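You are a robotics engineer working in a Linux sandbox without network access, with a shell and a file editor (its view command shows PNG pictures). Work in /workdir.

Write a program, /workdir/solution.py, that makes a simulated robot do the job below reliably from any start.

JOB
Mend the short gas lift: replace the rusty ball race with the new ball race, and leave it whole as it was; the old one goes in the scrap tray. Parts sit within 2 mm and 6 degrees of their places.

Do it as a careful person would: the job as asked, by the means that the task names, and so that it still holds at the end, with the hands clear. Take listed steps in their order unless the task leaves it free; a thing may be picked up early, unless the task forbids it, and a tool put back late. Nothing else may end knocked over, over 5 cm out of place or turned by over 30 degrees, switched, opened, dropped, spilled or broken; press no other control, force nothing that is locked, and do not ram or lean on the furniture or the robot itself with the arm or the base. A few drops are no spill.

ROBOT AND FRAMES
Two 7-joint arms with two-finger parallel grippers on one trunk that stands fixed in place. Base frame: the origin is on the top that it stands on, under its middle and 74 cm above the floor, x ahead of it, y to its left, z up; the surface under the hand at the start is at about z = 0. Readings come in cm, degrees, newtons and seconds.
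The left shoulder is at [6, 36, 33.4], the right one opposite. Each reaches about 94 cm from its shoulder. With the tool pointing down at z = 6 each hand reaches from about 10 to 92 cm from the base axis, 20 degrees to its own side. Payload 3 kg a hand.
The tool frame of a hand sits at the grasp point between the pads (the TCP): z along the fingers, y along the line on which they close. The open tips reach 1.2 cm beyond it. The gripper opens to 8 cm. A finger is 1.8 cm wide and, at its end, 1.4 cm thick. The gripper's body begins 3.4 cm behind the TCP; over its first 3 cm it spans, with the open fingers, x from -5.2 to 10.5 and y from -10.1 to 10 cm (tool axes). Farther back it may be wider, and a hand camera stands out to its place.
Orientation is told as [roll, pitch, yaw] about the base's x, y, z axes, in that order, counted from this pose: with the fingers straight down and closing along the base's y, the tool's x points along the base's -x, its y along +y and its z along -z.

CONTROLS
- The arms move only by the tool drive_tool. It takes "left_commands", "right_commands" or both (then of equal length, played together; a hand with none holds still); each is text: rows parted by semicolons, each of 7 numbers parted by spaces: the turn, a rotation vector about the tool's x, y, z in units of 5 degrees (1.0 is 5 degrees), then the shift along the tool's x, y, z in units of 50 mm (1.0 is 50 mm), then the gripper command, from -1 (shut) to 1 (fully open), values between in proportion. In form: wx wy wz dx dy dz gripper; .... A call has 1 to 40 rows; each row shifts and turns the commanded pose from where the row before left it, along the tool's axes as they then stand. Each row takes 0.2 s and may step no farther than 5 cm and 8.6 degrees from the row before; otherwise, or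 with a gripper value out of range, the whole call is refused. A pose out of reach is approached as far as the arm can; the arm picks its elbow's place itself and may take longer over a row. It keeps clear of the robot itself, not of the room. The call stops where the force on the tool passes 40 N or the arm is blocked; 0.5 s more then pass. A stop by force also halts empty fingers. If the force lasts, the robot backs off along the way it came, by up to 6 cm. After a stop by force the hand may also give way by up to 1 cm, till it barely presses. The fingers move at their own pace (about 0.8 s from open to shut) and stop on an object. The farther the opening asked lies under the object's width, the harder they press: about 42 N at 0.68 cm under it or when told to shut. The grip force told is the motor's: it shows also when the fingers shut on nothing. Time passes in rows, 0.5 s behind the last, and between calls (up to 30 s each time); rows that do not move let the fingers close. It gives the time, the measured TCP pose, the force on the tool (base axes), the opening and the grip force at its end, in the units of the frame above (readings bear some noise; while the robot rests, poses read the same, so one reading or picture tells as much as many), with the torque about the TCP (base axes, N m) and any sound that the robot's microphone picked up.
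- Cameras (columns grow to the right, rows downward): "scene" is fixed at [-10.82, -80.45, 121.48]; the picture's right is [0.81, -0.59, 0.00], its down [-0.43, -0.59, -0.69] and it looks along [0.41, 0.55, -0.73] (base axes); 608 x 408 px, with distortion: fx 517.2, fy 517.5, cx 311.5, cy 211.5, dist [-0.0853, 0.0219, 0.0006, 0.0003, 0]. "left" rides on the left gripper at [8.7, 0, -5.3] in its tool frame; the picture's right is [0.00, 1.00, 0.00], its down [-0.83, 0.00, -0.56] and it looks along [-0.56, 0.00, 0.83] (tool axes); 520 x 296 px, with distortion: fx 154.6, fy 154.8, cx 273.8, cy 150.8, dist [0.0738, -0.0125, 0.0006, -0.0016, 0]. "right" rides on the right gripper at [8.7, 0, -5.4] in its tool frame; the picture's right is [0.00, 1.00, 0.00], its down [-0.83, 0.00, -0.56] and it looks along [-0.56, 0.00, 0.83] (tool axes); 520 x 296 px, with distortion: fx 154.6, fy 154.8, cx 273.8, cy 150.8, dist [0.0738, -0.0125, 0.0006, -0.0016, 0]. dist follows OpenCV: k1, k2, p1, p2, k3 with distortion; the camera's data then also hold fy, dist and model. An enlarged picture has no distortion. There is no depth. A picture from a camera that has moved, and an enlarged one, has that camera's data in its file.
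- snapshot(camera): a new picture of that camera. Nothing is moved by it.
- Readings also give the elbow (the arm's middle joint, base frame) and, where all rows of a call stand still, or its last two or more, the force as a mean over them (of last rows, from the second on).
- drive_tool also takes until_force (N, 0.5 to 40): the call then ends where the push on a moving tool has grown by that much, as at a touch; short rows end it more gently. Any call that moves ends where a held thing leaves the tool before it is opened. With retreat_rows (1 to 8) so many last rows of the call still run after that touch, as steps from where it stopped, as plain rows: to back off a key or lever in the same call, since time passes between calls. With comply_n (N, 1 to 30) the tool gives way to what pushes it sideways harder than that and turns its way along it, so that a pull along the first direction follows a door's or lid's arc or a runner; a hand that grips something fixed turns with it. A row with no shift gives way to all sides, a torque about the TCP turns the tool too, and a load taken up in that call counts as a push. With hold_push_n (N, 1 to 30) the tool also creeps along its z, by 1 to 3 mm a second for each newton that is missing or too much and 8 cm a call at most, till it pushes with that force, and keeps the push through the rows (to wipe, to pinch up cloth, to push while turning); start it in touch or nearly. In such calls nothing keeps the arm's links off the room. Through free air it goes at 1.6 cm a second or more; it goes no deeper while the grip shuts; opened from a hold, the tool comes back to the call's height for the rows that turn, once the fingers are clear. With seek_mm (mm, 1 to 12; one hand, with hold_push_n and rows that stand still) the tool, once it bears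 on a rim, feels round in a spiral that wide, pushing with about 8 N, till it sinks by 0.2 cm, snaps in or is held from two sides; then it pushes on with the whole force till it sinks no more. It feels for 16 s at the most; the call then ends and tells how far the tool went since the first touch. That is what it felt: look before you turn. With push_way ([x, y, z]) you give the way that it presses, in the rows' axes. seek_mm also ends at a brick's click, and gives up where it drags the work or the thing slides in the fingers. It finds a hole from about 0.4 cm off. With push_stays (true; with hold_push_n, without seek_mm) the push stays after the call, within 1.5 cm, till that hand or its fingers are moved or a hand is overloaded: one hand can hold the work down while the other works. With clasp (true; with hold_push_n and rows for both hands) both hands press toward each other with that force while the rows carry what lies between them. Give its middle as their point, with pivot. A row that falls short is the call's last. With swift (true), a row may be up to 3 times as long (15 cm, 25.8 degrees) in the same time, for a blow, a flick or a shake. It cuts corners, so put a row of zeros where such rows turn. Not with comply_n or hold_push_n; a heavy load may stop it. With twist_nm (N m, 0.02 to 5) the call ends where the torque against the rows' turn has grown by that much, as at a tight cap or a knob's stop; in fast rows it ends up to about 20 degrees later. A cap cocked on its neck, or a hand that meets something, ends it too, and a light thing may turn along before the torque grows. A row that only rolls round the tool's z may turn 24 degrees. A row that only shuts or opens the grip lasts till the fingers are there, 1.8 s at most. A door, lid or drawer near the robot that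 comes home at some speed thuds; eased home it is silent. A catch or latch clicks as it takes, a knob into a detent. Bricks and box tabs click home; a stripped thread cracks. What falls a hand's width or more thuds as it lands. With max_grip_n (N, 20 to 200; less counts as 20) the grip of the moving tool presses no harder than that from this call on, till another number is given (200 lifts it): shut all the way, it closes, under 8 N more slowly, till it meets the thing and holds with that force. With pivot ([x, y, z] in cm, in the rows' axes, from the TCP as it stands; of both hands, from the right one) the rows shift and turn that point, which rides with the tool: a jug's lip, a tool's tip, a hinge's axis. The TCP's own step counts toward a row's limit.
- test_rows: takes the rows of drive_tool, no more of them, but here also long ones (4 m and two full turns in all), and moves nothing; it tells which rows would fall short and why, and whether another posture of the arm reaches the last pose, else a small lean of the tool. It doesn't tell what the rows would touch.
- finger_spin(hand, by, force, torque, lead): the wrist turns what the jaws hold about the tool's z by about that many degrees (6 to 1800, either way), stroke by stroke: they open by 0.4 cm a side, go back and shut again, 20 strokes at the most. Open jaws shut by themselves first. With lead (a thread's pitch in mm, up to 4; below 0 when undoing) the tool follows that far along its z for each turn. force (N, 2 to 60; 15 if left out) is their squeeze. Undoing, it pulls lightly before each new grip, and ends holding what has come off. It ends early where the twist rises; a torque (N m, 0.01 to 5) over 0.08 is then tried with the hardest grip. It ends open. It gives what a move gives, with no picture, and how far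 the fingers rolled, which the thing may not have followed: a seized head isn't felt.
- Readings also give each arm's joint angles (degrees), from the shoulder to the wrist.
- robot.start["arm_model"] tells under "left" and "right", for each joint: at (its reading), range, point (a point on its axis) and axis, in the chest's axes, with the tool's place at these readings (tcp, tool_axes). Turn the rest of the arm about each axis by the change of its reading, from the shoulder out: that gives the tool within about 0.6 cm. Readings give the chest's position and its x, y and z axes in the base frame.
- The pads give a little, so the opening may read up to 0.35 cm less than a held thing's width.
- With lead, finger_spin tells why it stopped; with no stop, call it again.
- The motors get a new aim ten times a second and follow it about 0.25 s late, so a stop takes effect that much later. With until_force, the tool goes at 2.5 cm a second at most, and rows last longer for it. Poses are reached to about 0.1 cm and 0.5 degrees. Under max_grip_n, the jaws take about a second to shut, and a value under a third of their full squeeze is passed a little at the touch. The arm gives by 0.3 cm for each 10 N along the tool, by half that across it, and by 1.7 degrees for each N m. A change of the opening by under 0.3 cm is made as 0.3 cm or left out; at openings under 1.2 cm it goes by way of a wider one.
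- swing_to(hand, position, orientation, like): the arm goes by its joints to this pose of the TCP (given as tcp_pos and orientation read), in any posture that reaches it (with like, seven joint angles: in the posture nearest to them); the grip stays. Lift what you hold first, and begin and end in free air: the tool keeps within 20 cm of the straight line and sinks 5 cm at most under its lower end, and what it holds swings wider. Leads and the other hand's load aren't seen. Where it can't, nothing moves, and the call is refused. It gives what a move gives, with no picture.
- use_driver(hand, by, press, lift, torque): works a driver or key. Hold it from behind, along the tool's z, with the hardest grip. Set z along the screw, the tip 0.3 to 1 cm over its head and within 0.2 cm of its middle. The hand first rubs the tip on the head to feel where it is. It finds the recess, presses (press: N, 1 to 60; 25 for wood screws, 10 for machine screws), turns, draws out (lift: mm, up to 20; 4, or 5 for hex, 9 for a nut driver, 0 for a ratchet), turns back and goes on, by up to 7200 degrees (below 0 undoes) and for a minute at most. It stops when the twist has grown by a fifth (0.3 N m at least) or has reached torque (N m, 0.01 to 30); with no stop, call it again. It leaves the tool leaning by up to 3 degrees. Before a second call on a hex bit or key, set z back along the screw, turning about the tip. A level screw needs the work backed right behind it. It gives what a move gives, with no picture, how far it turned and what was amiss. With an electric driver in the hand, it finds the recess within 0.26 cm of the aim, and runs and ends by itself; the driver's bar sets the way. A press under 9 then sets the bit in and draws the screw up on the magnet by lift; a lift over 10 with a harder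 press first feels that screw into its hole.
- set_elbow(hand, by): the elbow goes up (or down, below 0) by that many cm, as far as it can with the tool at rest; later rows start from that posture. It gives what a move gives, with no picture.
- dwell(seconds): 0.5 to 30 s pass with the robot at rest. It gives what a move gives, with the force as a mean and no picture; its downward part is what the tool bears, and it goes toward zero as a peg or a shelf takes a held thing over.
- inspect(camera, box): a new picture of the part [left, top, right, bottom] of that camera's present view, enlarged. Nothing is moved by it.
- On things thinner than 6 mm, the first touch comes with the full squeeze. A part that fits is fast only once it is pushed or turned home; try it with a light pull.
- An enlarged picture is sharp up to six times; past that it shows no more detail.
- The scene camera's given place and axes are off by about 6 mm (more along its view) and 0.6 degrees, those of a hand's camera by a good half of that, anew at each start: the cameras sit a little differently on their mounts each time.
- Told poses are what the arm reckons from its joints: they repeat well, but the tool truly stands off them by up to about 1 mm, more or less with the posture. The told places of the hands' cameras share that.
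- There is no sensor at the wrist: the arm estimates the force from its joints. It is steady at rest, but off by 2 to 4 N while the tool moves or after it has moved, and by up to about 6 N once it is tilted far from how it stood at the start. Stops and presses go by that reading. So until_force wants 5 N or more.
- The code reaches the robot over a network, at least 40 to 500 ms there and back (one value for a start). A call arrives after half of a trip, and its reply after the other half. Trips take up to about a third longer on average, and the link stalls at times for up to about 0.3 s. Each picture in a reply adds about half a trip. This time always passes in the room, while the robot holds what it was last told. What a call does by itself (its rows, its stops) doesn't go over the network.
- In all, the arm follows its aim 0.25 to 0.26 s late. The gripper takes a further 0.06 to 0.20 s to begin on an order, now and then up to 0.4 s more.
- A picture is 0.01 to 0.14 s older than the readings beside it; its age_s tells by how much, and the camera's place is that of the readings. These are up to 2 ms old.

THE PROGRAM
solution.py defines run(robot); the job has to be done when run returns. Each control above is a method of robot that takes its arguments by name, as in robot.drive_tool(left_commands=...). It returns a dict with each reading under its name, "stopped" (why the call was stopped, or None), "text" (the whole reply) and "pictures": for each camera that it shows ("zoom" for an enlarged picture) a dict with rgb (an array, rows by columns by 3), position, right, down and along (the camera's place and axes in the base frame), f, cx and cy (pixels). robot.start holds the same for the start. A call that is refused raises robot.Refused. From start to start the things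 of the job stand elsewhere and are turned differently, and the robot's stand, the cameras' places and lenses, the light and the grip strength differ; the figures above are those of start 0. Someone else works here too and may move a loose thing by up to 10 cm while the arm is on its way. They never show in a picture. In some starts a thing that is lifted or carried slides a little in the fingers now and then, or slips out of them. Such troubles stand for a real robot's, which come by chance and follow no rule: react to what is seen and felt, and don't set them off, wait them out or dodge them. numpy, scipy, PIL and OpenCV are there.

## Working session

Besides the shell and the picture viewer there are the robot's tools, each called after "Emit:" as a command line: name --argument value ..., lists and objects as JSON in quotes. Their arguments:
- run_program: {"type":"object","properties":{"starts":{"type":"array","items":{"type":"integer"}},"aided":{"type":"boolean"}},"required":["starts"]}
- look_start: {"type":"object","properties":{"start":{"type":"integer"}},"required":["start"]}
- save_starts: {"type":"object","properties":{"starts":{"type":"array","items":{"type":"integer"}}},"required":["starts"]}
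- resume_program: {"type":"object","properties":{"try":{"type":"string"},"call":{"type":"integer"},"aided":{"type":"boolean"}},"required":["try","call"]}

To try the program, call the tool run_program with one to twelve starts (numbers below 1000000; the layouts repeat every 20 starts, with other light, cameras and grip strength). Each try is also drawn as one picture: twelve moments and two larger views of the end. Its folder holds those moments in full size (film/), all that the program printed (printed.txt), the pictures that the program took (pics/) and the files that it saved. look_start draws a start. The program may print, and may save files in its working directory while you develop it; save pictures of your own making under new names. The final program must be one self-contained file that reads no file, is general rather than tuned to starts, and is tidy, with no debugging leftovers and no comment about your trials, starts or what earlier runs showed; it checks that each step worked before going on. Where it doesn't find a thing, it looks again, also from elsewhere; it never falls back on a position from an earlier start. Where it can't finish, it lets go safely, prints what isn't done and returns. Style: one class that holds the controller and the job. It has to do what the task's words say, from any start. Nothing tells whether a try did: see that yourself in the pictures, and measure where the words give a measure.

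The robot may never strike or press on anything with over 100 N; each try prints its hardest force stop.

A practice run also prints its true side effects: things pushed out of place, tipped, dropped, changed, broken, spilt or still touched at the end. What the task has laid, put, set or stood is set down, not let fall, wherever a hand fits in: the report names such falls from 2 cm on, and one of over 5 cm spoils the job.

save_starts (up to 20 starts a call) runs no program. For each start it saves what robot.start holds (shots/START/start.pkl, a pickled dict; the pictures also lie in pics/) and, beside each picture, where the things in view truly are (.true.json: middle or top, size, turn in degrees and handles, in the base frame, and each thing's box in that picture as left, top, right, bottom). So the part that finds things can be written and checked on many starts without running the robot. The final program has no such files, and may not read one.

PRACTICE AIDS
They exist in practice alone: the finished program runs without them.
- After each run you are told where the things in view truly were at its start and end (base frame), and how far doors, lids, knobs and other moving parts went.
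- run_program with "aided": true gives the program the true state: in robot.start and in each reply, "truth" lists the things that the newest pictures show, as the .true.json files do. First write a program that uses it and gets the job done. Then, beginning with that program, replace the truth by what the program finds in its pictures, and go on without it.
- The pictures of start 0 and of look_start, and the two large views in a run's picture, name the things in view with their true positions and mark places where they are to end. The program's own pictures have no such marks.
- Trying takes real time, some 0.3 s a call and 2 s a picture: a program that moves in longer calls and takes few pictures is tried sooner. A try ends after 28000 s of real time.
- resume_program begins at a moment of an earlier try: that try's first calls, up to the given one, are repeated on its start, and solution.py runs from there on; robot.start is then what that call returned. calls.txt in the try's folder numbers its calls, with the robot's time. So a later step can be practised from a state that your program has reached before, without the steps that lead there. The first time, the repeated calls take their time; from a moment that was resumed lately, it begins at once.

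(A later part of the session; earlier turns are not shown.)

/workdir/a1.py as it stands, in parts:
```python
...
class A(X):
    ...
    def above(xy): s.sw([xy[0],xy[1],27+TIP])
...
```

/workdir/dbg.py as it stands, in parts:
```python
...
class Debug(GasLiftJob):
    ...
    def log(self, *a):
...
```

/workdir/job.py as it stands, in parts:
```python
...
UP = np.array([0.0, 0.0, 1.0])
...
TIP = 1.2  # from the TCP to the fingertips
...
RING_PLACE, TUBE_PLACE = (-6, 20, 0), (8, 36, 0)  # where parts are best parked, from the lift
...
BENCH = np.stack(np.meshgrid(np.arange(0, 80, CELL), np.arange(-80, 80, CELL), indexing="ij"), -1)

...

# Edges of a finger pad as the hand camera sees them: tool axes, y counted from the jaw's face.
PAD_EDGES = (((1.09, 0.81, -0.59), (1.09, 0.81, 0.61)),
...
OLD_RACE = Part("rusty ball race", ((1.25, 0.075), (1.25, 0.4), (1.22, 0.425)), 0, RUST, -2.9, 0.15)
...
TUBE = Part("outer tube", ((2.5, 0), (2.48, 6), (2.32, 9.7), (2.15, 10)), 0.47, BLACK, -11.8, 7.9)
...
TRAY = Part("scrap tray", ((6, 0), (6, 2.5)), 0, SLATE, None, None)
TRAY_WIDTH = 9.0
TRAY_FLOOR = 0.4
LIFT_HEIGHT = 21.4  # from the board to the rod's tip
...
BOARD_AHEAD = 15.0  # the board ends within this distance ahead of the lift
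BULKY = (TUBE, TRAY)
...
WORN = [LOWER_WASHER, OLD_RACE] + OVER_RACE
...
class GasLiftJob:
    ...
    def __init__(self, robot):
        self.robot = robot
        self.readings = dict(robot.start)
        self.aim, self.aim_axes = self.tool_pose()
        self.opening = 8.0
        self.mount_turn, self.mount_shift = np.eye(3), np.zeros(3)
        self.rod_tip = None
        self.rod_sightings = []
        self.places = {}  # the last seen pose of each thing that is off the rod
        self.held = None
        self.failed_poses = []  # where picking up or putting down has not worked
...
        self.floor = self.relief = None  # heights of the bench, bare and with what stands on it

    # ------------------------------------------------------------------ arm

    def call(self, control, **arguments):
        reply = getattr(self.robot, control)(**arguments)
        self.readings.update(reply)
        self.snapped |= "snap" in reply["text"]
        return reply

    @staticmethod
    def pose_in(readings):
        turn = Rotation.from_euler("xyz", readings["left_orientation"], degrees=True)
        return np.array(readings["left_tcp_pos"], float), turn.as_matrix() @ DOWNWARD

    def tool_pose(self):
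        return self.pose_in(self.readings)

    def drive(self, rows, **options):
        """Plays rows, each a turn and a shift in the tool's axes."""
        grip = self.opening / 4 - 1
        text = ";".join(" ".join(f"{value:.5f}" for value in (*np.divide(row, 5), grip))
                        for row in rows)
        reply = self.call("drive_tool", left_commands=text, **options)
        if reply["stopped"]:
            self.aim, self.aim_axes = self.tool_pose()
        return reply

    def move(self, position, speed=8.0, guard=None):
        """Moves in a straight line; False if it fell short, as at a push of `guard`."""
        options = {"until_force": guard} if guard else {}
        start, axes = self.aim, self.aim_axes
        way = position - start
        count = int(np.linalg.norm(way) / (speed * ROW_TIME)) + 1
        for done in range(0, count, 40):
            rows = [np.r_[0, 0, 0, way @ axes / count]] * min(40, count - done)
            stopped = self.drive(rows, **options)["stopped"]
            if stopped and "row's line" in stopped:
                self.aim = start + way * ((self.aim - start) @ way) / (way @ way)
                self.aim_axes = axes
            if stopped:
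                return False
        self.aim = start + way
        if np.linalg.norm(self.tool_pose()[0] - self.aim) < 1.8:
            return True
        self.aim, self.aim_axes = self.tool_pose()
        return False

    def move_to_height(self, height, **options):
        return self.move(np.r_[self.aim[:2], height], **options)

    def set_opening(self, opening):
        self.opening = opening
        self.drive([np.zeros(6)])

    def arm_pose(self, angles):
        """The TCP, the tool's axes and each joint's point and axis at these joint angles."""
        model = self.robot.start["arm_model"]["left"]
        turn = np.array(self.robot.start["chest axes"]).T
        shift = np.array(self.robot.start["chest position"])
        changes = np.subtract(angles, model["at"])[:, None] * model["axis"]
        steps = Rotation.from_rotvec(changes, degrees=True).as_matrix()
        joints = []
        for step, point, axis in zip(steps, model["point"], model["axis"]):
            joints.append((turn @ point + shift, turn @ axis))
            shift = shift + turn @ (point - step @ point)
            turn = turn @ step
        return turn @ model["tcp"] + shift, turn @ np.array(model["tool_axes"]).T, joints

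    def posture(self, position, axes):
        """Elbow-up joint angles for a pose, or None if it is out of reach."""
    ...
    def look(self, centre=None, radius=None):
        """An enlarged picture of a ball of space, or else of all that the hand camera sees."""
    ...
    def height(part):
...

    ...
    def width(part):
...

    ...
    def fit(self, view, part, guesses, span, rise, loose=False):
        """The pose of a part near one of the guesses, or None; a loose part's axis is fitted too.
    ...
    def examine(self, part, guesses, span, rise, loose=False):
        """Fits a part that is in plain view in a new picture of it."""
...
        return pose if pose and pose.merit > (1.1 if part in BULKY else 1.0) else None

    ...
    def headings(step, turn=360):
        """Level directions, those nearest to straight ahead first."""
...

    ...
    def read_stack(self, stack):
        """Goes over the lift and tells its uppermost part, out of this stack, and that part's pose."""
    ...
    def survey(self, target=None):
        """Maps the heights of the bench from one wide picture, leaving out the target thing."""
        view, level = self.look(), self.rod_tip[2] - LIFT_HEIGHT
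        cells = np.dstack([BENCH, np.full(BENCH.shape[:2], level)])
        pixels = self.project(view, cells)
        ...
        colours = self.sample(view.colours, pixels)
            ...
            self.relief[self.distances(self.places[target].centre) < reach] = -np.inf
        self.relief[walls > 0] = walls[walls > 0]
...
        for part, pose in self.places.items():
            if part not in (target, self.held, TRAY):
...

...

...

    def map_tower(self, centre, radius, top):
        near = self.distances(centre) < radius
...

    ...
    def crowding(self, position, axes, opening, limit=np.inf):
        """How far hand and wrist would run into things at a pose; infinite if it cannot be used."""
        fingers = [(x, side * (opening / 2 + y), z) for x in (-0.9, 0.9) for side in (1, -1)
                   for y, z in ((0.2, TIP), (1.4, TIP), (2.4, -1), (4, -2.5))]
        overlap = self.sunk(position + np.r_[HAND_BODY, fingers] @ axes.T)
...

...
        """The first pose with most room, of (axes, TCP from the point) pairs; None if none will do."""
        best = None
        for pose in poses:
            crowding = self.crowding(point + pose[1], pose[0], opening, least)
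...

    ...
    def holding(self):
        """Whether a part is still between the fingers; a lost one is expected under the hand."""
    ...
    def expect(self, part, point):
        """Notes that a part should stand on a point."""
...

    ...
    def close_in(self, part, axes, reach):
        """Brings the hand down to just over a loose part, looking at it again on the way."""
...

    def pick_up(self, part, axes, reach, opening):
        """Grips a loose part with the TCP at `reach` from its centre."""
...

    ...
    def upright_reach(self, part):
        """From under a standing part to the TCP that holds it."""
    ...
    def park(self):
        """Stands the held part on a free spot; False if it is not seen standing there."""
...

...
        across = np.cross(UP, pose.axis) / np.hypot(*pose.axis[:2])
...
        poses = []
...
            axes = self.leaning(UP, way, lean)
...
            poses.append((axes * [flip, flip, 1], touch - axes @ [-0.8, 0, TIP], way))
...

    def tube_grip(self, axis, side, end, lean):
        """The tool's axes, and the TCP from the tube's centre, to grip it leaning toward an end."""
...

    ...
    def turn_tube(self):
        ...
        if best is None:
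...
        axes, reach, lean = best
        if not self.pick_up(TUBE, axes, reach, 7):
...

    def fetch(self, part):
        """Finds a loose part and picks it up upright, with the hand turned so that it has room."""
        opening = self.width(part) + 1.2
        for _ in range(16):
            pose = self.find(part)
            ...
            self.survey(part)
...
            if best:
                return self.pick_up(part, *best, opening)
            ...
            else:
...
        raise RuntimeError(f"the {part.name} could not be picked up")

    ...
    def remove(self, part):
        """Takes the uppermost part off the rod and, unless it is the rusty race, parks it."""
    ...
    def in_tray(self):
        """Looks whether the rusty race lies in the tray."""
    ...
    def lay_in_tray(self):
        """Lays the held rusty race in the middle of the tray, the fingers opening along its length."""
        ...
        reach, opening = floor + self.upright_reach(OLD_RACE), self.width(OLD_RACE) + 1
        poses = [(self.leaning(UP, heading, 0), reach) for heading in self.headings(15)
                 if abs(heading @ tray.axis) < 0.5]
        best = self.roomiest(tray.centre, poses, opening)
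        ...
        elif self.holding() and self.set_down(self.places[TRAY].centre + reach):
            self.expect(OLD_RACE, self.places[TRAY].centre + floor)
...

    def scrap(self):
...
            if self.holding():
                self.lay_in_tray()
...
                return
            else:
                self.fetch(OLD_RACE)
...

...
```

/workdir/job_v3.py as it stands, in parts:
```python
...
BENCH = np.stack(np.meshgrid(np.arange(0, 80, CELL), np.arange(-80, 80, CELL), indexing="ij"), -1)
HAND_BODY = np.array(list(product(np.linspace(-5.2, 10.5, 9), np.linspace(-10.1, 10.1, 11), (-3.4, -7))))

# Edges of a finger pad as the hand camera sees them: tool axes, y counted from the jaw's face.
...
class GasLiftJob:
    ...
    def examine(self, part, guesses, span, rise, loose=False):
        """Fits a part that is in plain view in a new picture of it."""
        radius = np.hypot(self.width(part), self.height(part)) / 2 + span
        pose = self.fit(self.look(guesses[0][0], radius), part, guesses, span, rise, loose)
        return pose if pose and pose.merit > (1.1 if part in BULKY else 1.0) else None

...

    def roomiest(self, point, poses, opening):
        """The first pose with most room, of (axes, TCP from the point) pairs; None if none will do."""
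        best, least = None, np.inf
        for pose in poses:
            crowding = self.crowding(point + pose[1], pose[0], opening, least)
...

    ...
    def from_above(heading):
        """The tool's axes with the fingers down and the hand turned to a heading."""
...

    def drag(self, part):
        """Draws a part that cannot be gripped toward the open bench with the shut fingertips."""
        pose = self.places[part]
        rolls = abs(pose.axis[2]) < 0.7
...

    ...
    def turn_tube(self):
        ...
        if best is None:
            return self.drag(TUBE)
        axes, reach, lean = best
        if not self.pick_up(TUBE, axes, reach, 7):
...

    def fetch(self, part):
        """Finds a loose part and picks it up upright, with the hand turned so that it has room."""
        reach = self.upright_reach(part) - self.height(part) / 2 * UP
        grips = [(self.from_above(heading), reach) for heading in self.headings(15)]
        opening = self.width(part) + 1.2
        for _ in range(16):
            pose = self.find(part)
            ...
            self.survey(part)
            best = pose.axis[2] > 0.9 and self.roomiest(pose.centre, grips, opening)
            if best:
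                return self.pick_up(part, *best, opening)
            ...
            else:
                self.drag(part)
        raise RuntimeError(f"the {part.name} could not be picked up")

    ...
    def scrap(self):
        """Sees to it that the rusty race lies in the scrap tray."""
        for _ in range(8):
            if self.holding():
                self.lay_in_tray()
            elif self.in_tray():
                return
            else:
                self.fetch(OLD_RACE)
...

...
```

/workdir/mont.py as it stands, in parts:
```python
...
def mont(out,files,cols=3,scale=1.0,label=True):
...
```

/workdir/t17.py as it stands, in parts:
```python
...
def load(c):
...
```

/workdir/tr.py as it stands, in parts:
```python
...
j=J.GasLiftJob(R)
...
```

View /workdir/v/a.png

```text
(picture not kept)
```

```bash
cd /workdir && cp job.py job_v3.py && python - <<'E'
s=open('job.py').read()
def rep(a,b,n=1):
    global s
    assert s.count(a)==n,(s.count(a),a)
    s=s.replace(a,b)
rep('''HAND_BODY = np.array(list(product(np.linspace(-5.2, 10.5, 9), np.linspace(-10.1, 10.1, 11), (-3.4, -7))))
''','''
# Points on the hand, in the tool's axes: its housing, the box behind it, the camera and the flange.
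HAND_BODY = np.array([*product((-2.2, 0, 2.2), np.linspace(-10.2, 10.2, 15), (-3.4,)),
                      *product((-3.1, 3.1), np.linspace(-10.2, 10.2, 15), (-9,)),
                      *product((-5.2, -3.8), (-1.7, 0, 1.7), (-4.7, -8.4)),
                      *product((8, 9.8), (-1.5, 0, 1.5), (-4.8,)),
                      *product((5, 7, 9, 11.2), (-1.5, 0, 1.5), (-7,)),
                      *product((-4.5, 0, 4.5), (-4, -2, 0, 2, 4, 6.5, 9), (-11.2, -16))])
''')
rep('''LIFT_HEIGHT = 21.4  # from the board to the rod's tip
''','''LIFT_HEIGHT = 21.4  # from the board to the rod's tip
CLAMP_RADIUS, CLAMP_HEIGHT = 4.2, 7.5  # of the block that holds the lift, over the board
''')
rep('''        self.snapped = False
''','''        self.scrapped = self.snapped = False
''')
rep('''        radius = np.hypot(self.width(part), self.height(part)) / 2 + span
        pose = self.fit(self.look(guesses[0][0], radius), part, guesses, span, rise, loose)
        return pose''','''        centre = guesses[0][0]
        view = self.look(centre, np.hypot(self.width(part), self.height(part)) / 2 + span)
        pose = self.fit(view, part, guesses, span, rise, loose)
        if not loose and not (pose and pose.merit > 1.35):  # a ring may lean on something
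            leaning = [(centre, 0.8 * UP + 0.6 * heading) for heading in self.headings(45)]
            other = self.fit(view, part, [(centre, UP), *leaning], span, rise, loose=True)
            pose = other if other and other.merit > 1.5 else pose
        return pose''')
rep('''        self.relief[walls > 0] = walls[walls > 0]
        self.map_tower(self.rod_tip, 2.6 if TUBE in self.places else 3.7, self.rod_tip[2] + 2)
''','''        self.relief[walls > 0] = walls[walls > 0]
        self.map_tray(self.places[TRAY])
        self.map_tower(self.rod_tip, CLAMP_RADIUS, level + CLAMP_HEIGHT)
        self.map_tower(self.rod_tip, 2 if TUBE in self.places else 3, self.rod_tip[2] + 2)
''')
rep('''    def map_tower(self''','''    def map_tray(self, pose):
        offsets = (BENCH - pose.centre[:2]) @ np.transpose([pose.axis[:2], np.cross(UP, pose.axis)[:2]])
        outside = np.max(np.abs(offsets) - np.array([self.width(TRAY), TRAY_WIDTH]) / 2, axis=-1)
        self.relief[outside < 0.3] = pose.centre[2] + self.height(TRAY) / 2 + 0.5
        self.relief[outside < -0.7] = pose.centre[2] - self.height(TRAY) / 2 + TRAY_FLOOR

    def map_tower(self''')
rep('''    def roomiest(self, point, poses, opening):
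        """The first pose with most room, of (axes, TCP from the point) pairs; None if none will do."""
        best, least = None, np.inf
''','''    def roomiest(self, point, poses, opening, least=np.inf):
        """The first pose with most room, of (axes, TCP from the point) pairs; None if none will do."""
        best = None
''')
a=s.index('    @staticmethod\n    def from_above'); b=s.index('    def tube_grip(self')
s=s[:a]+'''    @staticmethod
    def leaning(side, toward, lean):
        """The tool's axes for coming from a side, the hand leaning one way and its camera the other."""
        cos, sin = np.cos(np.radians(lean)), np.sin(np.radians(lean))
        x, z = sin * side - cos * toward, -cos * side - sin * toward
        return np.column_stack([x, np.cross(z, x), z])

    def top_grips(self, part, styles):
        """The tool's axes, and the TCP from a loose part's centre, for each way to take it from above.

        A style is the hand's lean and the place along the fingertip that meets the part's middle.
        """
        tips = self.upright_reach(part) - (self.height(part) / 2 + TIP) * UP
        grips = []
        for (lean, along), heading in product(styles, self.headings(15)):
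            axes = self.leaning(UP, heading, lean)
            if abs(axes[:, 1] @ self.places[part].axis) < 0.2:
                grips.append((axes, tips - axes @ [along, 0, TIP]))
        return grips

    def free_ring(self, part):
        """Picks up a ring that is hemmed in or lies askew as best it can, and parks it in the open."""
        styles = ((0, 0), (0, 0.5), (0, -0.5), (-20, 0.8), (-30, 0.8), (-35, 0.8), (20, -0.8), (40, -0.8))
        opening = self.width(part) + 0.8
        best = self.roomiest(self.places[part].centre, self.top_grips(part, styles), opening)
        if best is None:
            raise RuntimeError(f"the hand cannot get to the {part.name}")
        if self.pick_up(part, *best, opening):
            self.park()

    def roll_tube(self):
        """Rolls the fallen tube toward the open bench with the shut fingertips."""
        pose = self.places[TUBE]
        across = np.cross(UP, pose.axis) / np.hypot(*pose.axis[:2])
        ways = sorted((across, -across), key=lambda way: way @ (pose.centre - self.rod_tip - TUBE_PLACE))
        poses = []
        for way, along, lean, flip in product(ways, (0, 3.5, -3.5), (20, 35, 45), (-1, 1)):
            axes = self.leaning(UP, way, lean)
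            touch = self.width(TUBE) / 2 * UP - 0.6 * way + along * pose.axis
            poses.append((axes * [flip, flip, 1], touch - axes @ [-0.8, 0, TIP], way))
        best = abs(pose.axis[2]) < 0.7 and self.roomiest(pose.centre, poses, 0)
        if not best:
            raise RuntimeError(f"the hand cannot get to the {TUBE.name}")
        axes, reach, way = best
        self.set_opening(0)
        if self.close_in(TUBE, axes, reach):
            self.move(self.places[TUBE].centre + reach - 0.8 * UP, speed=1, guard=6)
            self.move(self.aim + 6 * way, speed=12)
            self.places[TUBE].centre += 6 * way
        else:
            self.failed_poses.append((pose.centre + reach, axes))

'''+s[b:]
rep('''            return self.drag(TUBE)
''','''            return self.roll_tube()
''')
rep('''        reach = self.upright_reach(part) - self.height(part) / 2 * UP
        grips = [(self.from_above(heading), reach) for heading in self.headings(15)]
        opening = self.width(part) + 1.2
''','''        opening = self.width(part) + 1.2
''')
rep('''            best = pose.axis[2] > 0.9 and self.roomiest(pose.centre, grips, opening)
''','''            grips = self.top_grips(part, [(0, 0)]) if pose.axis[2] > 0.9 else []
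            best = self.roomiest(pose.centre, grips, opening, np.inf if part is TUBE else 1.5)
''')
rep('''                self.drag(part)
''','''                self.free_ring(part)
''')
rep('''self.from_above(heading), reach) for heading in self.headings(15)
''','''self.leaning(UP, heading, 0), reach) for heading in self.headings(15)
''')
rep('''            self.expect(OLD_RACE, self.places[TRAY].centre + floor)
''','''            self.expect(OLD_RACE, self.places[TRAY].centre + floor)
            self.scrapped = True
''')
rep('''        """Sees to it that the rusty race lies in the scrap tray."""
        for _ in range(8):
            if self.holding():
                self.lay_in_tray()
            elif self.in_tray():
                return
''','''        """Sees to it that the rusty race is set down in the scrap tray and lies there."""
        for attempt in range(10):
            if self.holding():
                self.lay_in_tray()
            elif not self.scrapped and self.read_stack(WORN)[0] is OLD_RACE:
                self.remove(OLD_RACE)
            elif self.in_tray() and (self.scrapped or attempt > 4):
                return
''')
open('job.py','w').write(s)
d=open('dbg.py').read()
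d=d.replace('''    def drag(self, part):
        self.log('DRAG', part.name); super().drag(part)
''','''    def roll_tube(self):
        self.log('ROLL'); super().roll_tube()
    def free_ring(self, part):
        self.log('FREE', part.name); super().free_ring(part)
    def roomiest(self, point, poses, opening, least=np.inf):
        b = super().roomiest(point, poses, opening, least)
        c = b and self.crowding(point + b[1], b[0], opening)
        if b is None or c > 0: self.log('  ROOM', b and ('%.2f' % c, 'x', b[0][:, 0].round(2), 'reach', b[1].round(2)), 'at', point.round(1))
        return b
''')
open('dbg.py','w').write(d)
E
cat > t20.py <<'E'
"""Ring grips from stored survey pictures."""
import pickle,numpy as np,cv2,job as J,sys,time,glob
from types import SimpleNamespace as NS
from tr import j,view
np.set_printoptions(suppress=True,precision=2,linewidth=200)
def true(p,name): return [t for t in p['truth'] if t['name']==name]
CASES=[('037_start250/v073',J.END_WASHER,-17,True),('037_start254/v060',J.NYLON_WASHER,-12,True),('037_start254/v066',J.NYLON_WASHER,-12,True),('037_start256/v078',J.END_WASHER,-22,True),
       ('037_start257/v047',J.NEW_RACE,-22,False),('037_start248/v066',J.END_WASHER,-22,True)]+[(a,J.OLD_RACE,-22,False) for a in sys.argv[1:]]
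ims=[]
for f,part,y0,tube_on in CASES:
    v,p=view('runs/'+f); j.look=lambda *a:v; j.rod_tip=np.array([32,y0,22.3]); j.aim=np.array(p['tcp']); j.aim_axes=J.DOWNWARD
    t=true(p,part.name)[0]; tr=(true(p,'scrap tray')or[dict(centre=[35,y0+22,2.15],yaw=-90)])[0]
    a=np.radians(tr['yaw']); tl=np.radians(t['tilt'])
    j.places={part:NS(centre=np.array(t['centre']),axis=np.array([0,np.sin(tl),np.cos(tl)])),J.TRAY:NS(centre=np.array(tr['centre']),axis=np.array([np.cos(a),np.sin(a),0]))}
    if not tube_on: j.places[J.TUBE]=NS(centre=np.array([41,y0+38,5.9]),axis=J.UP)
    j.survey(part); c=j.places[part].centre; print('==',f,c,t['tilt'],tr['centre'],tr['yaw'])
    b=j.roomiest(c,j.top_grips(part,[(0,0)]),j.width(part)+1.2); print('upright',b and j.crowding(c+b[1],b[0],j.width(part)+1.2))
    def pu(part,axes,reach,o): print('grip x',axes[:,0],'reach',reach,j.crowding(c+reach,axes,o))
    j.pick_up=pu; t0=time.time()
    try: j.free_ring(part)
    except RuntimeError as e: print(e)
    print('%.1fs'%(time.time()-t0))
    ims.append(np.dstack([np.clip(j.relief,0,10)*25,np.nan_to_num(j.floor,nan=-0.4)*100+60,np.clip(j.relief,0,40)*6]).clip(0,255).astype(np.uint8)[30:110,95:195])
from mont import mont
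mont('v/a.png',[cv2.resize(i,None,fx=4,fy=4,interpolation=0) for i in ims],3,1)
E
ls runs/037_start252/map*; grep -n "fit v" runs/037_start252/printed.txt | sed -n '20,45p' | cut -c1-150; python t20.py
```

```text
runs/037_start252/map013.png
runs/037_start252/map017.png
runs/037_start252/map021.png
runs/037_start252/map025.png
runs/037_start252/map029.png
runs/037_start252/map035.png
runs/037_start252/map042.png
runs/037_start252/map047.png
runs/037_start252/map053.png
runs/037_start252/map059.png
runs/037_start252/map064.png
runs/037_start252/map070.png
runs/037_start252/map075.png
61:t=73.8   fit v019 nylon washer [ 32.03 -22.    20.55]  merit 1.60 met 0.89 ERR [ 0.03 -0.   -0.05] tilt 0
69:t=83.8   fit v020 outer tube [ 32.   -22.    15.42]  merit 1.49 met 0.85 ERR [ 0.   -0.   -0.08] tilt 0
75:t=95.7   fit v022 nylon washer [29.06 -7.97  0.99]  merit 1.61 met 0.91 ERR [ 0.06  0.03 -0.11] tilt 0
79:t=101.0   fit v023 outer tube [ 31.99 -21.97  15.41]  merit 1.51 met 0.88 ERR [-0.01  0.03 -0.09] tilt 0
88:t=115.8   nofit v024 lower thrust washer score 0.56 met 0.46
89:t=115.8   fit v024 upper thrust washer [ 32.03 -21.98  19.9 ]  merit 1.20 met 0.63 ERR [ 0.03  0.02 -0.1 ] tilt 0
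96:t=131.5   fit v026 outer tube [41.02 17.03  4.9 ] [ 0.001 -0.     1.   ] merit 1.51 met 0.88 ERR [ 0.02  0.03 -0.1 ] tilt 0
100:t=136.9   nofit v027 lower thrust washer score 0.31 met 0.50
101:t=136.9   fit v027 upper thrust washer [ 32.04 -22.01  19.91]  merit 1.13 met 0.73 ERR [ 0.04 -0.01 -0.09] tilt 0
109:t=147.0   fit v028 rusty ball race [ 31.83 -22.    19.79]  merit 1.19 met 0.78 ERR [-0.17  0.    0.09] tilt 0
115:t=159.2   fit v030 upper thrust washer [21.54 -4.13  0.96]  merit 1.49 met 0.88 ERR [ 0.04 -0.03 -0.14] tilt 0
119:t=164.9   fit v031 rusty ball race [ 31.86 -22.01  19.81]  merit 1.20 met 0.80 ERR [-0.14 -0.01  0.11] tilt 0
127:t=175.3   fit v032 lower thrust washer [ 32.02 -22.    19.16]  merit 1.19 met 0.77 ERR [ 0.02 -0.   -0.14] tilt 0
135:t=181.4   fit v034 scrap tray [35.43 -0.04  1.47] [ 0.001 -0.998  0.058] merit 1.58 met 0.16 ERR [ 0.43 -0.04 -0.73] tilt 0
138:t=193.6   fit v036 scrap tray [35.44  0.05  1.77] [-0.    -1.     0.005] merit 1.56 met 0.75 ERR [ 0.44  0.05 -0.43] tilt 0
143:t=197.8   nofit v037 rusty ball race score 0.00 met -1.00
146:t=198.9   fit v039 rusty ball race [32.13 -7.22  1.38]  merit 1.26 met 0.72 ERR [-0.07  0.08  0.18] tilt 180
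148:t=200.5   fit v040 scrap tray [35.17 -0.02  1.47] [ 0.   -1.    0.01] merit 1.71 met 0.99 ERR [ 0.17 -0.02 -0.73] tilt 0
150:t=202.1   fit v041 rusty ball race [32.09 -7.25  1.47]  merit 1.51 met 0.88 ERR [-0.11  0.05  0.27] tilt 180
156:t=221.0   nofit v043 rusty ball race score 0.24 met 0.18
160:t=228.6   fit v044 rusty ball race [32.11 -7.28  1.69]  merit 1.45 met 0.72 ERR [-0.09  0.02  0.49] tilt 180
162:t=230.2   fit v045 scrap tray [35.25 -0.03  1.42] [-0.002 -1.     0.007] merit 1.73 met 0.99 ERR [ 0.25 -0.03 -0.78] tilt 0
164:t=231.8   fit v046 rusty ball race [32.08 -7.23  1.46]  merit 1.54 met 0.90 ERR [-0.12  0.07  0.26] tilt 180
170:t=247.6   fit v048 rusty ball race [32.08 -7.3   1.29]  merit 1.47 met 0.84 ERR [-0.12  0.    0.09] tilt 180
172:t=251.4   fit v049 rusty ball race [32.08 -7.31  1.23]  merit 1.41 met 0.83 ERR [-0.12 -0.01  0.03] tilt 180
178:t=259.2   fit v050 rusty ball race [32.11 -7.27  1.64]  merit 1.45 met 0.79 ERR [-0.09  0.03  0.44] tilt 180
== 037_start250/v073 [ 30.2 -12.    2.7] 0 [35.0, 5.0, 2.2] -90.0
upright None
the hand cannot get to the end washer
0.1s
== 037_start254/v060 [31.8 -6.1  2.7] 0 [32.9, 4.2, 2.2] -98.0
upright None
grip x [-0.    0.87 -0.5 ] reach [ 0.   -0.09  1.32] 0.0
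0.2s
== 037_start254/v066 [31.8 -5.   2. ] 35 [32.9, 7.4, 2.2] -98.0
upright None
grip x [-0.    0.94 -0.34] reach [ 0.   -0.34  1.28] 0.0
0.2s
== 037_start256/v078 [ 30.9 -16.6   2.7] 0 [35.2, 1.3, 2.2] -96.0
upright None
grip x [-0.22  0.84 -0.5 ] reach [ 0.02 -0.09  1.27] 0.5199999046325701
0.1s
== 037_start257/v047 [ 28.8 -17.5   2.9] 10 [35.0, 0.0, 2.2] -90.0
upright None
the hand cannot get to the new ball race
0.0s
== 037_start248/v066 [ 29.3 -17.4   2.7] 0 [26.6, 0.6, 2.2] -5.0
upright None
grip x [-0.41  0.71 -0.57] reach [-0.02  0.03  1.27] 0.0
0.2s
```

```bash
cd /workdir && python - <<'E'
s=open('job.py').read()
def rep(a,b,n=1):
    global s
    assert s.count(a)==n,(s.count(a),a)
    s=s.replace(a,b)
rep("CLAMP_RADIUS, CLAMP_HEIGHT = 4.2, 7.5","CLAMP_RADIUS, CLAMP_HEIGHT = 3.5, 7.5")
rep("for y, z in ((0.2, TIP), (1.4, TIP), (2.4, -1), (4, -2.5))]","for y, z in ((0.2, TIP), (1.4, TIP), (2, -0.7), (2.8, -2.3))]")
rep("self.map_tray(self.places[TRAY])","self.map_tray(self.places[TRAY], level)")
rep("def map_tray(self, pose):","def map_tray(self, pose, level):")
rep("= pose.centre[2] + self.height(TRAY) / 2 + 0.5","= level + self.height(TRAY) + 0.5")
rep("= pose.centre[2] - self.height(TRAY) / 2 + TRAY_FLOOR","= level + TRAY_FLOOR")
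open('job.py','w').write(s)
E
python t20.py 037_start252/v042
cat > t21.py <<'E'
"""The leaning-ring fallback on stored pictures."""
import pickle,numpy as np,glob,job as J,sys,time
from tr import j,view
np.set_printoptions(suppress=True,precision=2,linewidth=200)
parts={p.name:p for p in J.WORN+J.MENDED+[J.TRAY]}
for d in sorted(glob.glob('runs/'+sys.argv[1])):
    try: f=open(d+'/fits.pkl','rb')
    except OSError: continue
    while True:
        try: n,name,guesses,span,rise,loose,c=pickle.load(f)
        except EOFError: break
        part=parts[name]
        if loose or part in J.BULKY or span not in (1.5,2): continue
        v,p=view(d+'/v%03d'%n); a=j.fit(v,part,guesses,span,rise)
        if a and a.merit>1.35: continue
        t0=time.time(); centre=guesses[0][0]
        b=j.fit(v,part,[(centre,J.UP)]+[(centre,0.8*J.UP+0.6*h) for h in j.headings(45)],span,rise,True)
        T=sorted([t for t in p['truth'] if t['name']==name.replace('upper ','').replace('lower ','')],key=lambda t:np.linalg.norm(t['centre']-centre))
        if a or b or (T and np.linalg.norm(T[0]['centre']-centre)<3):
            e=lambda q:q and ('%.2f'%q.merit,T and (q.centre-T[0]['centre']).round(2).tolist(),'tilt %.0f'%np.degrees(np.arccos(q.axis[2])))
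            print(d[5:],n,name[:10],'flat',e(a),'lean',e(b),'true',T and T[0]['tilt'],'%.1fs'%(time.time()-t0))
E
timeout 550 python t21.py '03[3-7]_*' | tail -70
```

```text
== 037_start250/v073 [ 30.2 -12.    2.7] 0 [35.0, 5.0, 2.2] -90.0
upright None
grip x [-0.22  0.84 -0.5 ] reach [ 0.02 -0.09  1.27] 0.5199999046325701
0.1s
== 037_start254/v060 [31.8 -6.1  2.7] 0 [32.9, 4.2, 2.2] -98.0
upright None
grip x [-0.    0.87 -0.5 ] reach [ 0.   -0.09  1.32] 0.0
0.3s
== 037_start254/v066 [31.8 -5.   2. ] 35 [32.9, 7.4, 2.2] -98.0
upright None
grip x [-0.    0.94 -0.34] reach [ 0.   -0.34  1.28] 0.0
0.2s
== 037_start256/v078 [ 30.9 -16.6   2.7] 0 [35.2, 1.3, 2.2] -96.0
upright None
grip x [-0.    0.82 -0.57] reach [-0.    0.03  1.27] 0.0
0.3s
== 037_start257/v047 [ 28.8 -17.5   2.9] 10 [35.0, 0.0, 2.2] -90.0
upright None
grip x [-0.66  0.66 -0.34] reach [ 0.24 -0.24  1.18] 0.3542019189651371
0.3s
== 037_start248/v066 [ 29.3 -17.4   2.7] 0 [26.6, 0.6, 2.2] -5.0
upright None
grip x [-0.61  0.61 -0.5 ] reach [ 0.07 -0.07  1.27] 0.0
0.2s
== 037_start252/v042 [32.2 -7.3  1.2] 180 [35.0, 0.0, 2.2] -90.0
upright 0.0
grip x [-0.38 -0.66  0.64] reach [0.08 0.14 1.21] 0.32726106353288564
0.4s
033_start104 65 nylon wash flat ('0.92', [92.14, -25.96, 72.88], 'tilt 0') lean ('1.15', [92.01, -25.94, 72.91], 'tilt 13') true 0 0.4s
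033_start104 69 nylon wash flat ('1.10', [60.09, 5.04, 73.69], 'tilt 0') lean ('1.05', [60.09, 5.06, 73.67], 'tilt 2') true 0 0.6s
033_start104 77 nylon wash flat None lean ('0.94', [59.98, 5.68, 74.06], 'tilt 6') true 0 0.8s
033_start104 79 nylon wash flat ('1.08', [60.1, 4.95, 73.43], 'tilt 0') lean ('1.04', [60.06, 5.06, 73.74], 'tilt 3') true 0 0.7s
033_start104 81 nylon wash flat ('1.08', [58.81, 5.87, 72.98], 'tilt 0') lean ('1.23', [58.42, 5.94, 72.46], 'tilt 3') true 0 1.5s
033_start104 82 nylon wash flat ('1.13', [58.51, 5.87, 73.59], 'tilt 0') lean ('1.13', [58.51, 5.87, 73.6], 'tilt 0') true 0 2.4s
033_start104 90 nylon wash flat ('1.09', [60.18, 4.85, 73.15], 'tilt 0') lean ('0.96', [60.07, 5.21, 74.14], 'tilt 4') true 0 0.7s
033_start104 94 nylon wash flat ('0.89', [60.31, 5.56, 73.28], 'tilt 0') lean None true 0 0.5s
033_start104 104 nylon wash flat ('1.09', [60.14, 4.88, 73.2], 'tilt 0') lean ('1.08', [60.08, 5.11, 73.8], 'tilt 3') true 0 0.6s
033_start104 106 nylon wash flat ('1.31', [58.59, 6.81, 72.18], 'tilt 0') lean ('1.31', [58.59, 6.82, 72.16], 'tilt 0') true 0 1.5s
033_start104 111 nylon wash flat ('1.17', [59.88, -0.54, 73.0], 'tilt 0') lean None true 0 0.7s
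033_start104 117 nylon wash flat ('0.86', [59.51, -0.16, 73.78], 'tilt 0') lean None true 0 0.7s
033_start104 125 nylon wash flat ('0.85', [59.22, -0.07, 74.22], 'tilt 0') lean ('0.89', [59.45, 0.03, 72.92], 'tilt 38') true 0 0.9s
033_start104 133 nylon wash flat None lean ('0.91', [59.24, -0.09, 74.31], 'tilt 35') true 0 0.8s
033_start104 135 nylon wash flat ('1.16', [59.35, -0.97, 73.32], 'tilt 0') lean ('1.20', [59.33, -0.82, 73.6], 'tilt 3') true 0 0.5s
033_start104 139 nylon wash flat ('1.18', [59.88, -0.01, 72.27], 'tilt 0') lean None true 0 0.5s
033_start104 143 nylon wash flat ('0.93', [59.72, -0.07, 72.66], 'tilt 0') lean None true 0 0.5s
033_start104 153 nylon wash flat ('1.17', [59.41, -1.16, 72.98], 'tilt 0') lean ('1.19', [59.38, -0.96, 73.34], 'tilt 2') true 0 0.6s
033_start104 157 nylon wash flat ('1.07', [59.78, -0.01, 72.51], 'tilt 0') lean None true 0 0.6s
033_start104 161 nylon wash flat ('0.96', [59.78, -0.09, 72.47], 'tilt 0') lean None true 0 0.5s
033_start104 165 nylon wash flat ('0.96', [59.75, -0.1, 72.53], 'tilt 0') lean None true 0 0.5s
033_start104 169 nylon wash flat ('0.86', [59.71, -0.08, 72.76], 'tilt 0') lean None true 0 0.5s
033_start111 75 rusty ball flat ('1.34', [-0.01, -0.05, 0.21], 'tilt 0') lean ('1.34', [0.01, -0.06, 0.15], 'tilt 2') true 0 0.6s
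033_start116 30 upper thru flat ('1.27', [0.02, -0.02, -0.12], 'tilt 0') lean ('1.28', [0.03, -0.02, -0.12], 'tilt 0') true 0 1.8s
033_start116 47 upper thru flat ('1.28', [0.05, -0.02, -0.13], 'tilt 0') lean ('1.28', [0.06, -0.02, -0.14], 'tilt 0') true 0 1.9s
033_start116 65 end washer flat ('1.35', [0.04, -0.02, -0.06], 'tilt 0') lean ('1.35', [0.04, -0.02, -0.05], 'tilt 0') true 0 2.0s
033_start117 36 rusty ball flat ('1.33', [0.06, 0.01, 0.13], 'tilt 0') lean ('1.33', [0.09, 0.01, 0.04], 'tilt 2') true 0 0.5s
033_start117 75 rusty ball flat ('1.33', [0.03, 0.05, 0.18], 'tilt 0') lean ('1.34', [0.06, 0.05, 0.07], 'tilt 2') true 0 0.5s
034_start207 77 rusty ball flat ('1.34', [0.13, -0.04, 0.23], 'tilt 0') lean ('1.35', [0.15, -0.04, 0.17], 'tilt 2') true 0 0.4s
037_start250 36 rusty ball flat ('1.29', [-0.09, 0.04, 0.2], 'tilt 0') lean ('1.31', [-0.05, 0.04, 0.08], 'tilt 2') true 0 0.4s
037_start250 70 end washer flat None lean None true 0 0.5s
037_start251 57 upper thru flat None lean ('0.91', [], 'tilt 33') true [] 0.6s
037_start252 39 rusty ball flat ('1.26', [-0.07, 0.08, 0.18], 'tilt 0') lean ('1.27', [-0.04, 0.04, 0.06], 'tilt 3') true 180 0.5s
037_start252 43 rusty ball flat None lean None true 180 1.1s
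037_start252 60 rusty ball flat None lean None true 180 1.0s
037_start252 65 rusty ball flat ('1.32', [-0.05, 0.05, 0.05], 'tilt 0') lean ('1.40', [0.01, 0.03, -0.09], 'tilt 2') true 180 1.4s
037_start252 66 rusty ball flat ('1.33', [-0.12, 0.09, 0.02], 'tilt 0') lean ('1.37', [-0.04, 0.06, -0.07], 'tilt 1') true 180 1.9s
037_start252 71 rusty ball flat None lean None true 180 1.1s
037_start254 57 nylon wash flat None lean None true 0 0.5s
037_start254 65 nylon wash flat ('1.14', [0.47, -0.11, -1.18], 'tilt 0') lean ('1.72', [0.14, -0.03, -0.17], 'tilt 34') true 35 0.6s
037_start256 75 end washer flat None lean None true 0 0.6s
037_start256 80 end washer flat ('1.22', [0.01, -0.17, 0.1], 'tilt 0') lean ('1.23', [-0.02, -0.21, 0.1], 'tilt 0') true 0 7.3s
037_start256 86 end washer flat ('1.27', [-0.01, -0.17, 0.08], 'tilt 0') lean ('1.27', [-0.02, -0.2, 0.08], 'tilt 0') true 0 6.9s
037_start256 92 end washer flat ('1.30', [0.02, -0.13, 0.07], 'tilt 0') lean ('1.30', [-0.0, -0.16, 0.07], 'tilt 0') true 0 8.2s
037_start256 98 end washer flat ('1.26', [-0.01, -0.16, 0.09], 'tilt 0') lean ('1.26', [-0.02, -0.18, 0.08], 'tilt 0') true 0 8.0s
037_start256 104 end washer flat ('1.21', [0.02, -0.2, 0.09], 'tilt 0') lean ('1.23', [-0.0, -0.24, 0.08], 'tilt 0') true 0 6.4s
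037_start257 44 new ball r flat None lean None true 10 0.5s
037_start257 48 new ball r flat ('0.91', [0.02, 0.19, 0.21], 'tilt 0') lean ('1.59', [0.12, -0.02, 0.02], 'tilt 9') true 10 1.3s
037_start259 79 retaining  flat ('1.32', [0.29, -0.01, -0.22], 'tilt 0') lean ('1.48', [0.22, -0.0, -0.19], 'tilt 4') true 0 1.7s
```

```bash
cd /workdir && cat job.py dbg.py stress3.py > solution.py && python -c "import solution"
```

```text
(no output)
```

Emit:
run_program --starts '[248,250,252,254,256,257]' --aided true

```text
start 248: the program ran to its end; ended at 679 s after 435 calls; force stops 0; side effects: none; picture: runs/039_start248/film.png
truly, at the start (base frame, cm): new ball race middle [24.0, -9.0, 2.0], turned -90.0 degrees; outer tube middle [32.0, -22.0, 15.5], turned -90.0 degrees; nylon washer middle [32.0, -22.0, 20.6], turned -90.0 degrees; end washer middle [32.0, -22.0, 21.0], turned -90.0 degrees; retaining cap middle [32.0, -22.0, 22.0], turned -90.0 degrees; lift scrap top [26.8, 0.0, 1.3], turned -8.0 degrees; gas lift leaflet middle [58.3, -15.5, 13.3], turned -89.0 degrees
truly, at the end (base frame, cm): outer tube middle [32.1, -22.0, 15.5], turned -90.0 degrees; nylon washer middle [32.0, -22.0, 20.6], turned -91.0 degrees; end washer middle [32.0, -22.0, 21.0], turned -68.0 degrees; retaining cap middle [32.0, -22.0, 22.0], turned -164.0 degrees; rusty ball race middle [26.6, 0.2, 1.6], turned -165.0 degrees; lift scrap top [26.7, 0.1, 1.3], turned -8.0 degrees; scrap tray middle [26.7, 0.1, 2.2], turned -8.0 degrees

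start 250: the program ran to its end; ended at 1057 s after 539 calls; force stops 0; side effects: none; picture: runs/039_start250/film.png
truly, at the start (base frame, cm): new ball race middle [24.0, -4.0, 2.0], turned -90.0 degrees; outer tube middle [32.0, -17.0, 15.5], turned -90.0 degrees; nylon washer middle [32.0, -17.0, 20.6], turned -90.0 degrees; end washer middle [32.0, -17.0, 21.0], turned -90.0 degrees; retaining cap middle [32.0, -17.0, 22.0], turned -90.0 degrees; lift scrap top [35.0, 5.0, 1.3], turned -90.0 degrees; scrap tray middle [35.0, 5.0, 2.2], turned -90.0 degrees; gas lift leaflet middle [59.6, -26.5, 13.3], turned -87.0 degrees
truly, at the end (base frame, cm): outer tube middle [32.0, -17.0, 15.5], turned 122.0 degrees; rusty ball race middle [35.5, 4.8, 1.6], turned -89.0 degrees; lift scrap top [35.0, 5.0, 1.3], turned -90.0 degrees; scrap tray middle [35.0, 5.0, 2.2], turned -90.0 degrees; teal t-shirt middle [14.2, -93.0, 5.1], its own corners (two of the hem, then the upper outer ends) [[16.9, -83.4, 0.2], [15.0, -88.2, 0.1], [4.6, -83.3, 1.3], [9.5, -84.9, 0.5]], the middle of its top edge [14.4, -96.5, 9.0], 12% lying open

start 252: the program ran to its end; ended at 223 s after 156 calls; force stops 0; side effects: lift race worn was dropped, not set down; picture: runs/039_start252/film.png
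truly, at the start (base frame, cm): new ball race middle [24.0, -9.0, 2.0], turned -90.0 degrees; outer tube middle [32.0, -22.0, 15.5], turned -90.0 degrees; nylon washer middle [32.0, -22.0, 20.6], turned -90.0 degrees; end washer middle [32.0, -22.0, 21.0], turned -90.0 degrees; retaining cap middle [32.0, -22.0, 22.0], turned -90.0 degrees; lift scrap top [35.0, 0.0, 1.3], turned -90.0 degrees
truly, at the end (base frame, cm): rubber bumper middle [32.0, -22.0, 18.5], turned -90.0 degrees; thrust washer middle [32.0, -22.0, 19.3], turned -90.0 degrees; new ball race middle [24.0, -9.0, 2.0], turned -90.0 degrees; thrust washer middle [28.0, -6.6, 1.1], turned -83.0 degrees; outer tube middle [41.0, 17.0, 5.0], turned -90.0 degrees; nylon washer middle [22.4, 2.0, 1.1], turned -91.0 degrees; end washer middle [30.1, -17.1, 2.7], turned -90.0 degrees; retaining cap middle [25.5, -2.0, 1.7], turned -90.0 degrees; rusty ball race middle [33.0, -17.2, 2.8], turned -91.0 degrees; lift scrap top [35.0, 0.0, 1.3], turned -90.0 degrees; clamped gas spring middle [32.0, -22.0, 11.6], turned -90.0 degrees; gas lift kit board middle [32.0, -22.0, 1.3], turned -90.0 degrees

start 254: the program ran to its end; ended at 930 s after 493 calls; force stops 0; side effects: none; picture: runs/039_start254/film.png
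truly, at the start (base frame, cm): new ball race middle [24.0, 1.0, 2.0], turned -90.0 degrees; outer tube middle [32.0, -12.0, 15.5], turned -90.0 degrees; nylon washer middle [32.0, -12.0, 20.6], turned -90.0 degrees; end washer middle [32.0, -12.0, 21.0], turned -90.0 degrees; retaining cap middle [32.0, -12.0, 22.0], turned -90.0 degrees; lift scrap top [32.9, 4.1, 1.3], turned -98.0 degrees; gas lift leaflet middle [60.1, -16.7, 13.3], turned -92.0 degrees
truly, at the end (base frame, cm): new ball race middle [32.0, -12.0, 19.6], turned -90.0 degrees; outer tube middle [32.0, -12.0, 15.5], turned 81.0 degrees; nylon washer middle [32.0, -12.0, 20.6], turned -105.0 degrees; end washer middle [31.8, -3.1, 1.1], turned -72.0 degrees; retaining cap middle [30.9, -7.4, 3.3], turned -89.0 degrees; rusty ball race middle [33.3, 4.1, 1.6], turned -90.0 degrees; lift scrap top [32.9, 4.2, 1.3], turned -98.0 degrees; clamped gas spring middle [32.0, -12.0, 11.6], turned -90.0 degrees; scrap tray middle [32.9, 4.2, 2.2], turned -98.0 degrees; teal t-shirt middle [14.2, -88.0, 5.1], its own corners (two of the hem, then the upper outer ends) [[16.9, -78.4, 0.2], [15.0, -83.2, 0.1], [4.6, -78.3, 1.3], [9.5, -79.9, 0.5]], the middle of its top edge [14.5, -91.5, 9.0], 12% lying open; gas lift kit board middle [32.0, -12.0, 1.3], turned -90.0 degrees

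start 256: the program ran to its end; ended at 380 s after 227 calls; force stops 0; side effects: lift race worn was dropped, not set down; picture: runs/039_start256/film.png
truly, at the start (base frame, cm): new ball race middle [24.0, -9.0, 2.0], turned -90.0 degrees; outer tube middle [32.0, -22.0, 15.5], turned -90.0 degrees; nylon washer middle [32.0, -22.0, 20.6], turned -90.0 degrees; end washer middle [32.0, -22.0, 21.0], turned -90.0 degrees; retaining cap middle [32.0, -22.0, 22.0], turned -90.0 degrees; lift scrap top [35.0, 0.0, 1.3], turned -90.0 degrees; gas lift leaflet middle [57.7, -17.4, 13.3], turned -89.0 degrees; scrap tray middle [35.0, 0.0, 2.2], turned -90.0 degrees
truly, at the end (base frame, cm): rubber bumper middle [32.0, -21.9, 18.5], turned -90.0 degrees; thrust washer middle [32.0, -22.0, 19.3], turned -90.0 degrees; new ball race middle [24.0, -9.0, 2.0], turned -90.0 degrees; thrust washer middle [28.4, -7.5, 1.1], turned -86.0 degrees; outer tube middle [41.4, 16.5, 5.0], turned -15.0 degrees; nylon washer middle [26.4, 5.5, 1.1], turned -90.0 degrees; end washer middle [22.8, 1.5, 1.1], turned -90.0 degrees; retaining cap middle [22.4, -3.1, 1.7], turned -116.0 degrees; rusty ball race middle [32.5, -17.4, 2.8], turned -90.0 degrees; lift scrap top [35.0, 0.0, 1.3], turned -90.0 degrees; clamped gas spring middle [32.0, -22.0, 11.6], turned -90.0 degrees; gas lift leaflet middle [57.7, -17.4, 13.3], turned -89.0 degrees; gas lift kit board middle [32.0, -22.0, 1.3], turned -90.0 degrees

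start 257: the program ran to its end; ended at 216 s after 158 calls; force stops 0; side effects: lift race worn was dropped, not set down; picture: runs/039_start257/film.png
truly, at the start (base frame, cm): new ball race middle [24.0, -9.0, 2.0], turned -90.0 degrees; outer tube middle [32.0, -22.0, 15.5], turned -90.0 degrees; nylon washer middle [32.0, -22.0, 20.6], turned -90.0 degrees; end washer middle [32.0, -22.0, 21.0], turned -90.0 degrees; retaining cap middle [32.0, -22.0, 22.0], turned -90.0 degrees; lift scrap top [35.0, 0.0, 1.3], turned -90.0 degrees; scrap tray middle [35.0, 0.0, 2.2], turned -90.0 degrees; gas lift leaflet middle [59.9, -24.5, 13.3], turned -85.0 degrees
truly, at the end (base frame, cm): rubber bumper middle [32.0, -22.0, 18.5], turned -90.0 degrees; thrust washer middle [32.0, -22.0, 19.3], turned -90.0 degrees; new ball race middle [24.0, -9.0, 2.0], turned -90.0 degrees; thrust washer middle [21.4, -4.5, 1.1], turned -90.0 degrees; outer tube middle [40.4, 17.0, 5.0], turned -86.0 degrees; nylon washer middle [22.4, 1.5, 1.1], turned -92.0 degrees; end washer middle [30.9, -12.2, 1.1], turned 85.0 degrees; retaining cap middle [25.3, -2.5, 1.7], turned -90.0 degrees; rusty ball race middle [36.0, -24.1, 2.8], turned -135.0 degrees; lift scrap top [35.0, 0.0, 1.3], turned -90.0 degrees; clamped gas spring middle [32.0, -22.0, 11.6], turned -90.0 degrees; gas lift leaflet middle [59.9, -24.5, 13.3], turned -85.0 degrees; gas lift kit board middle [32.0, -22.0, 1.3], turned -90.0 degrees
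```

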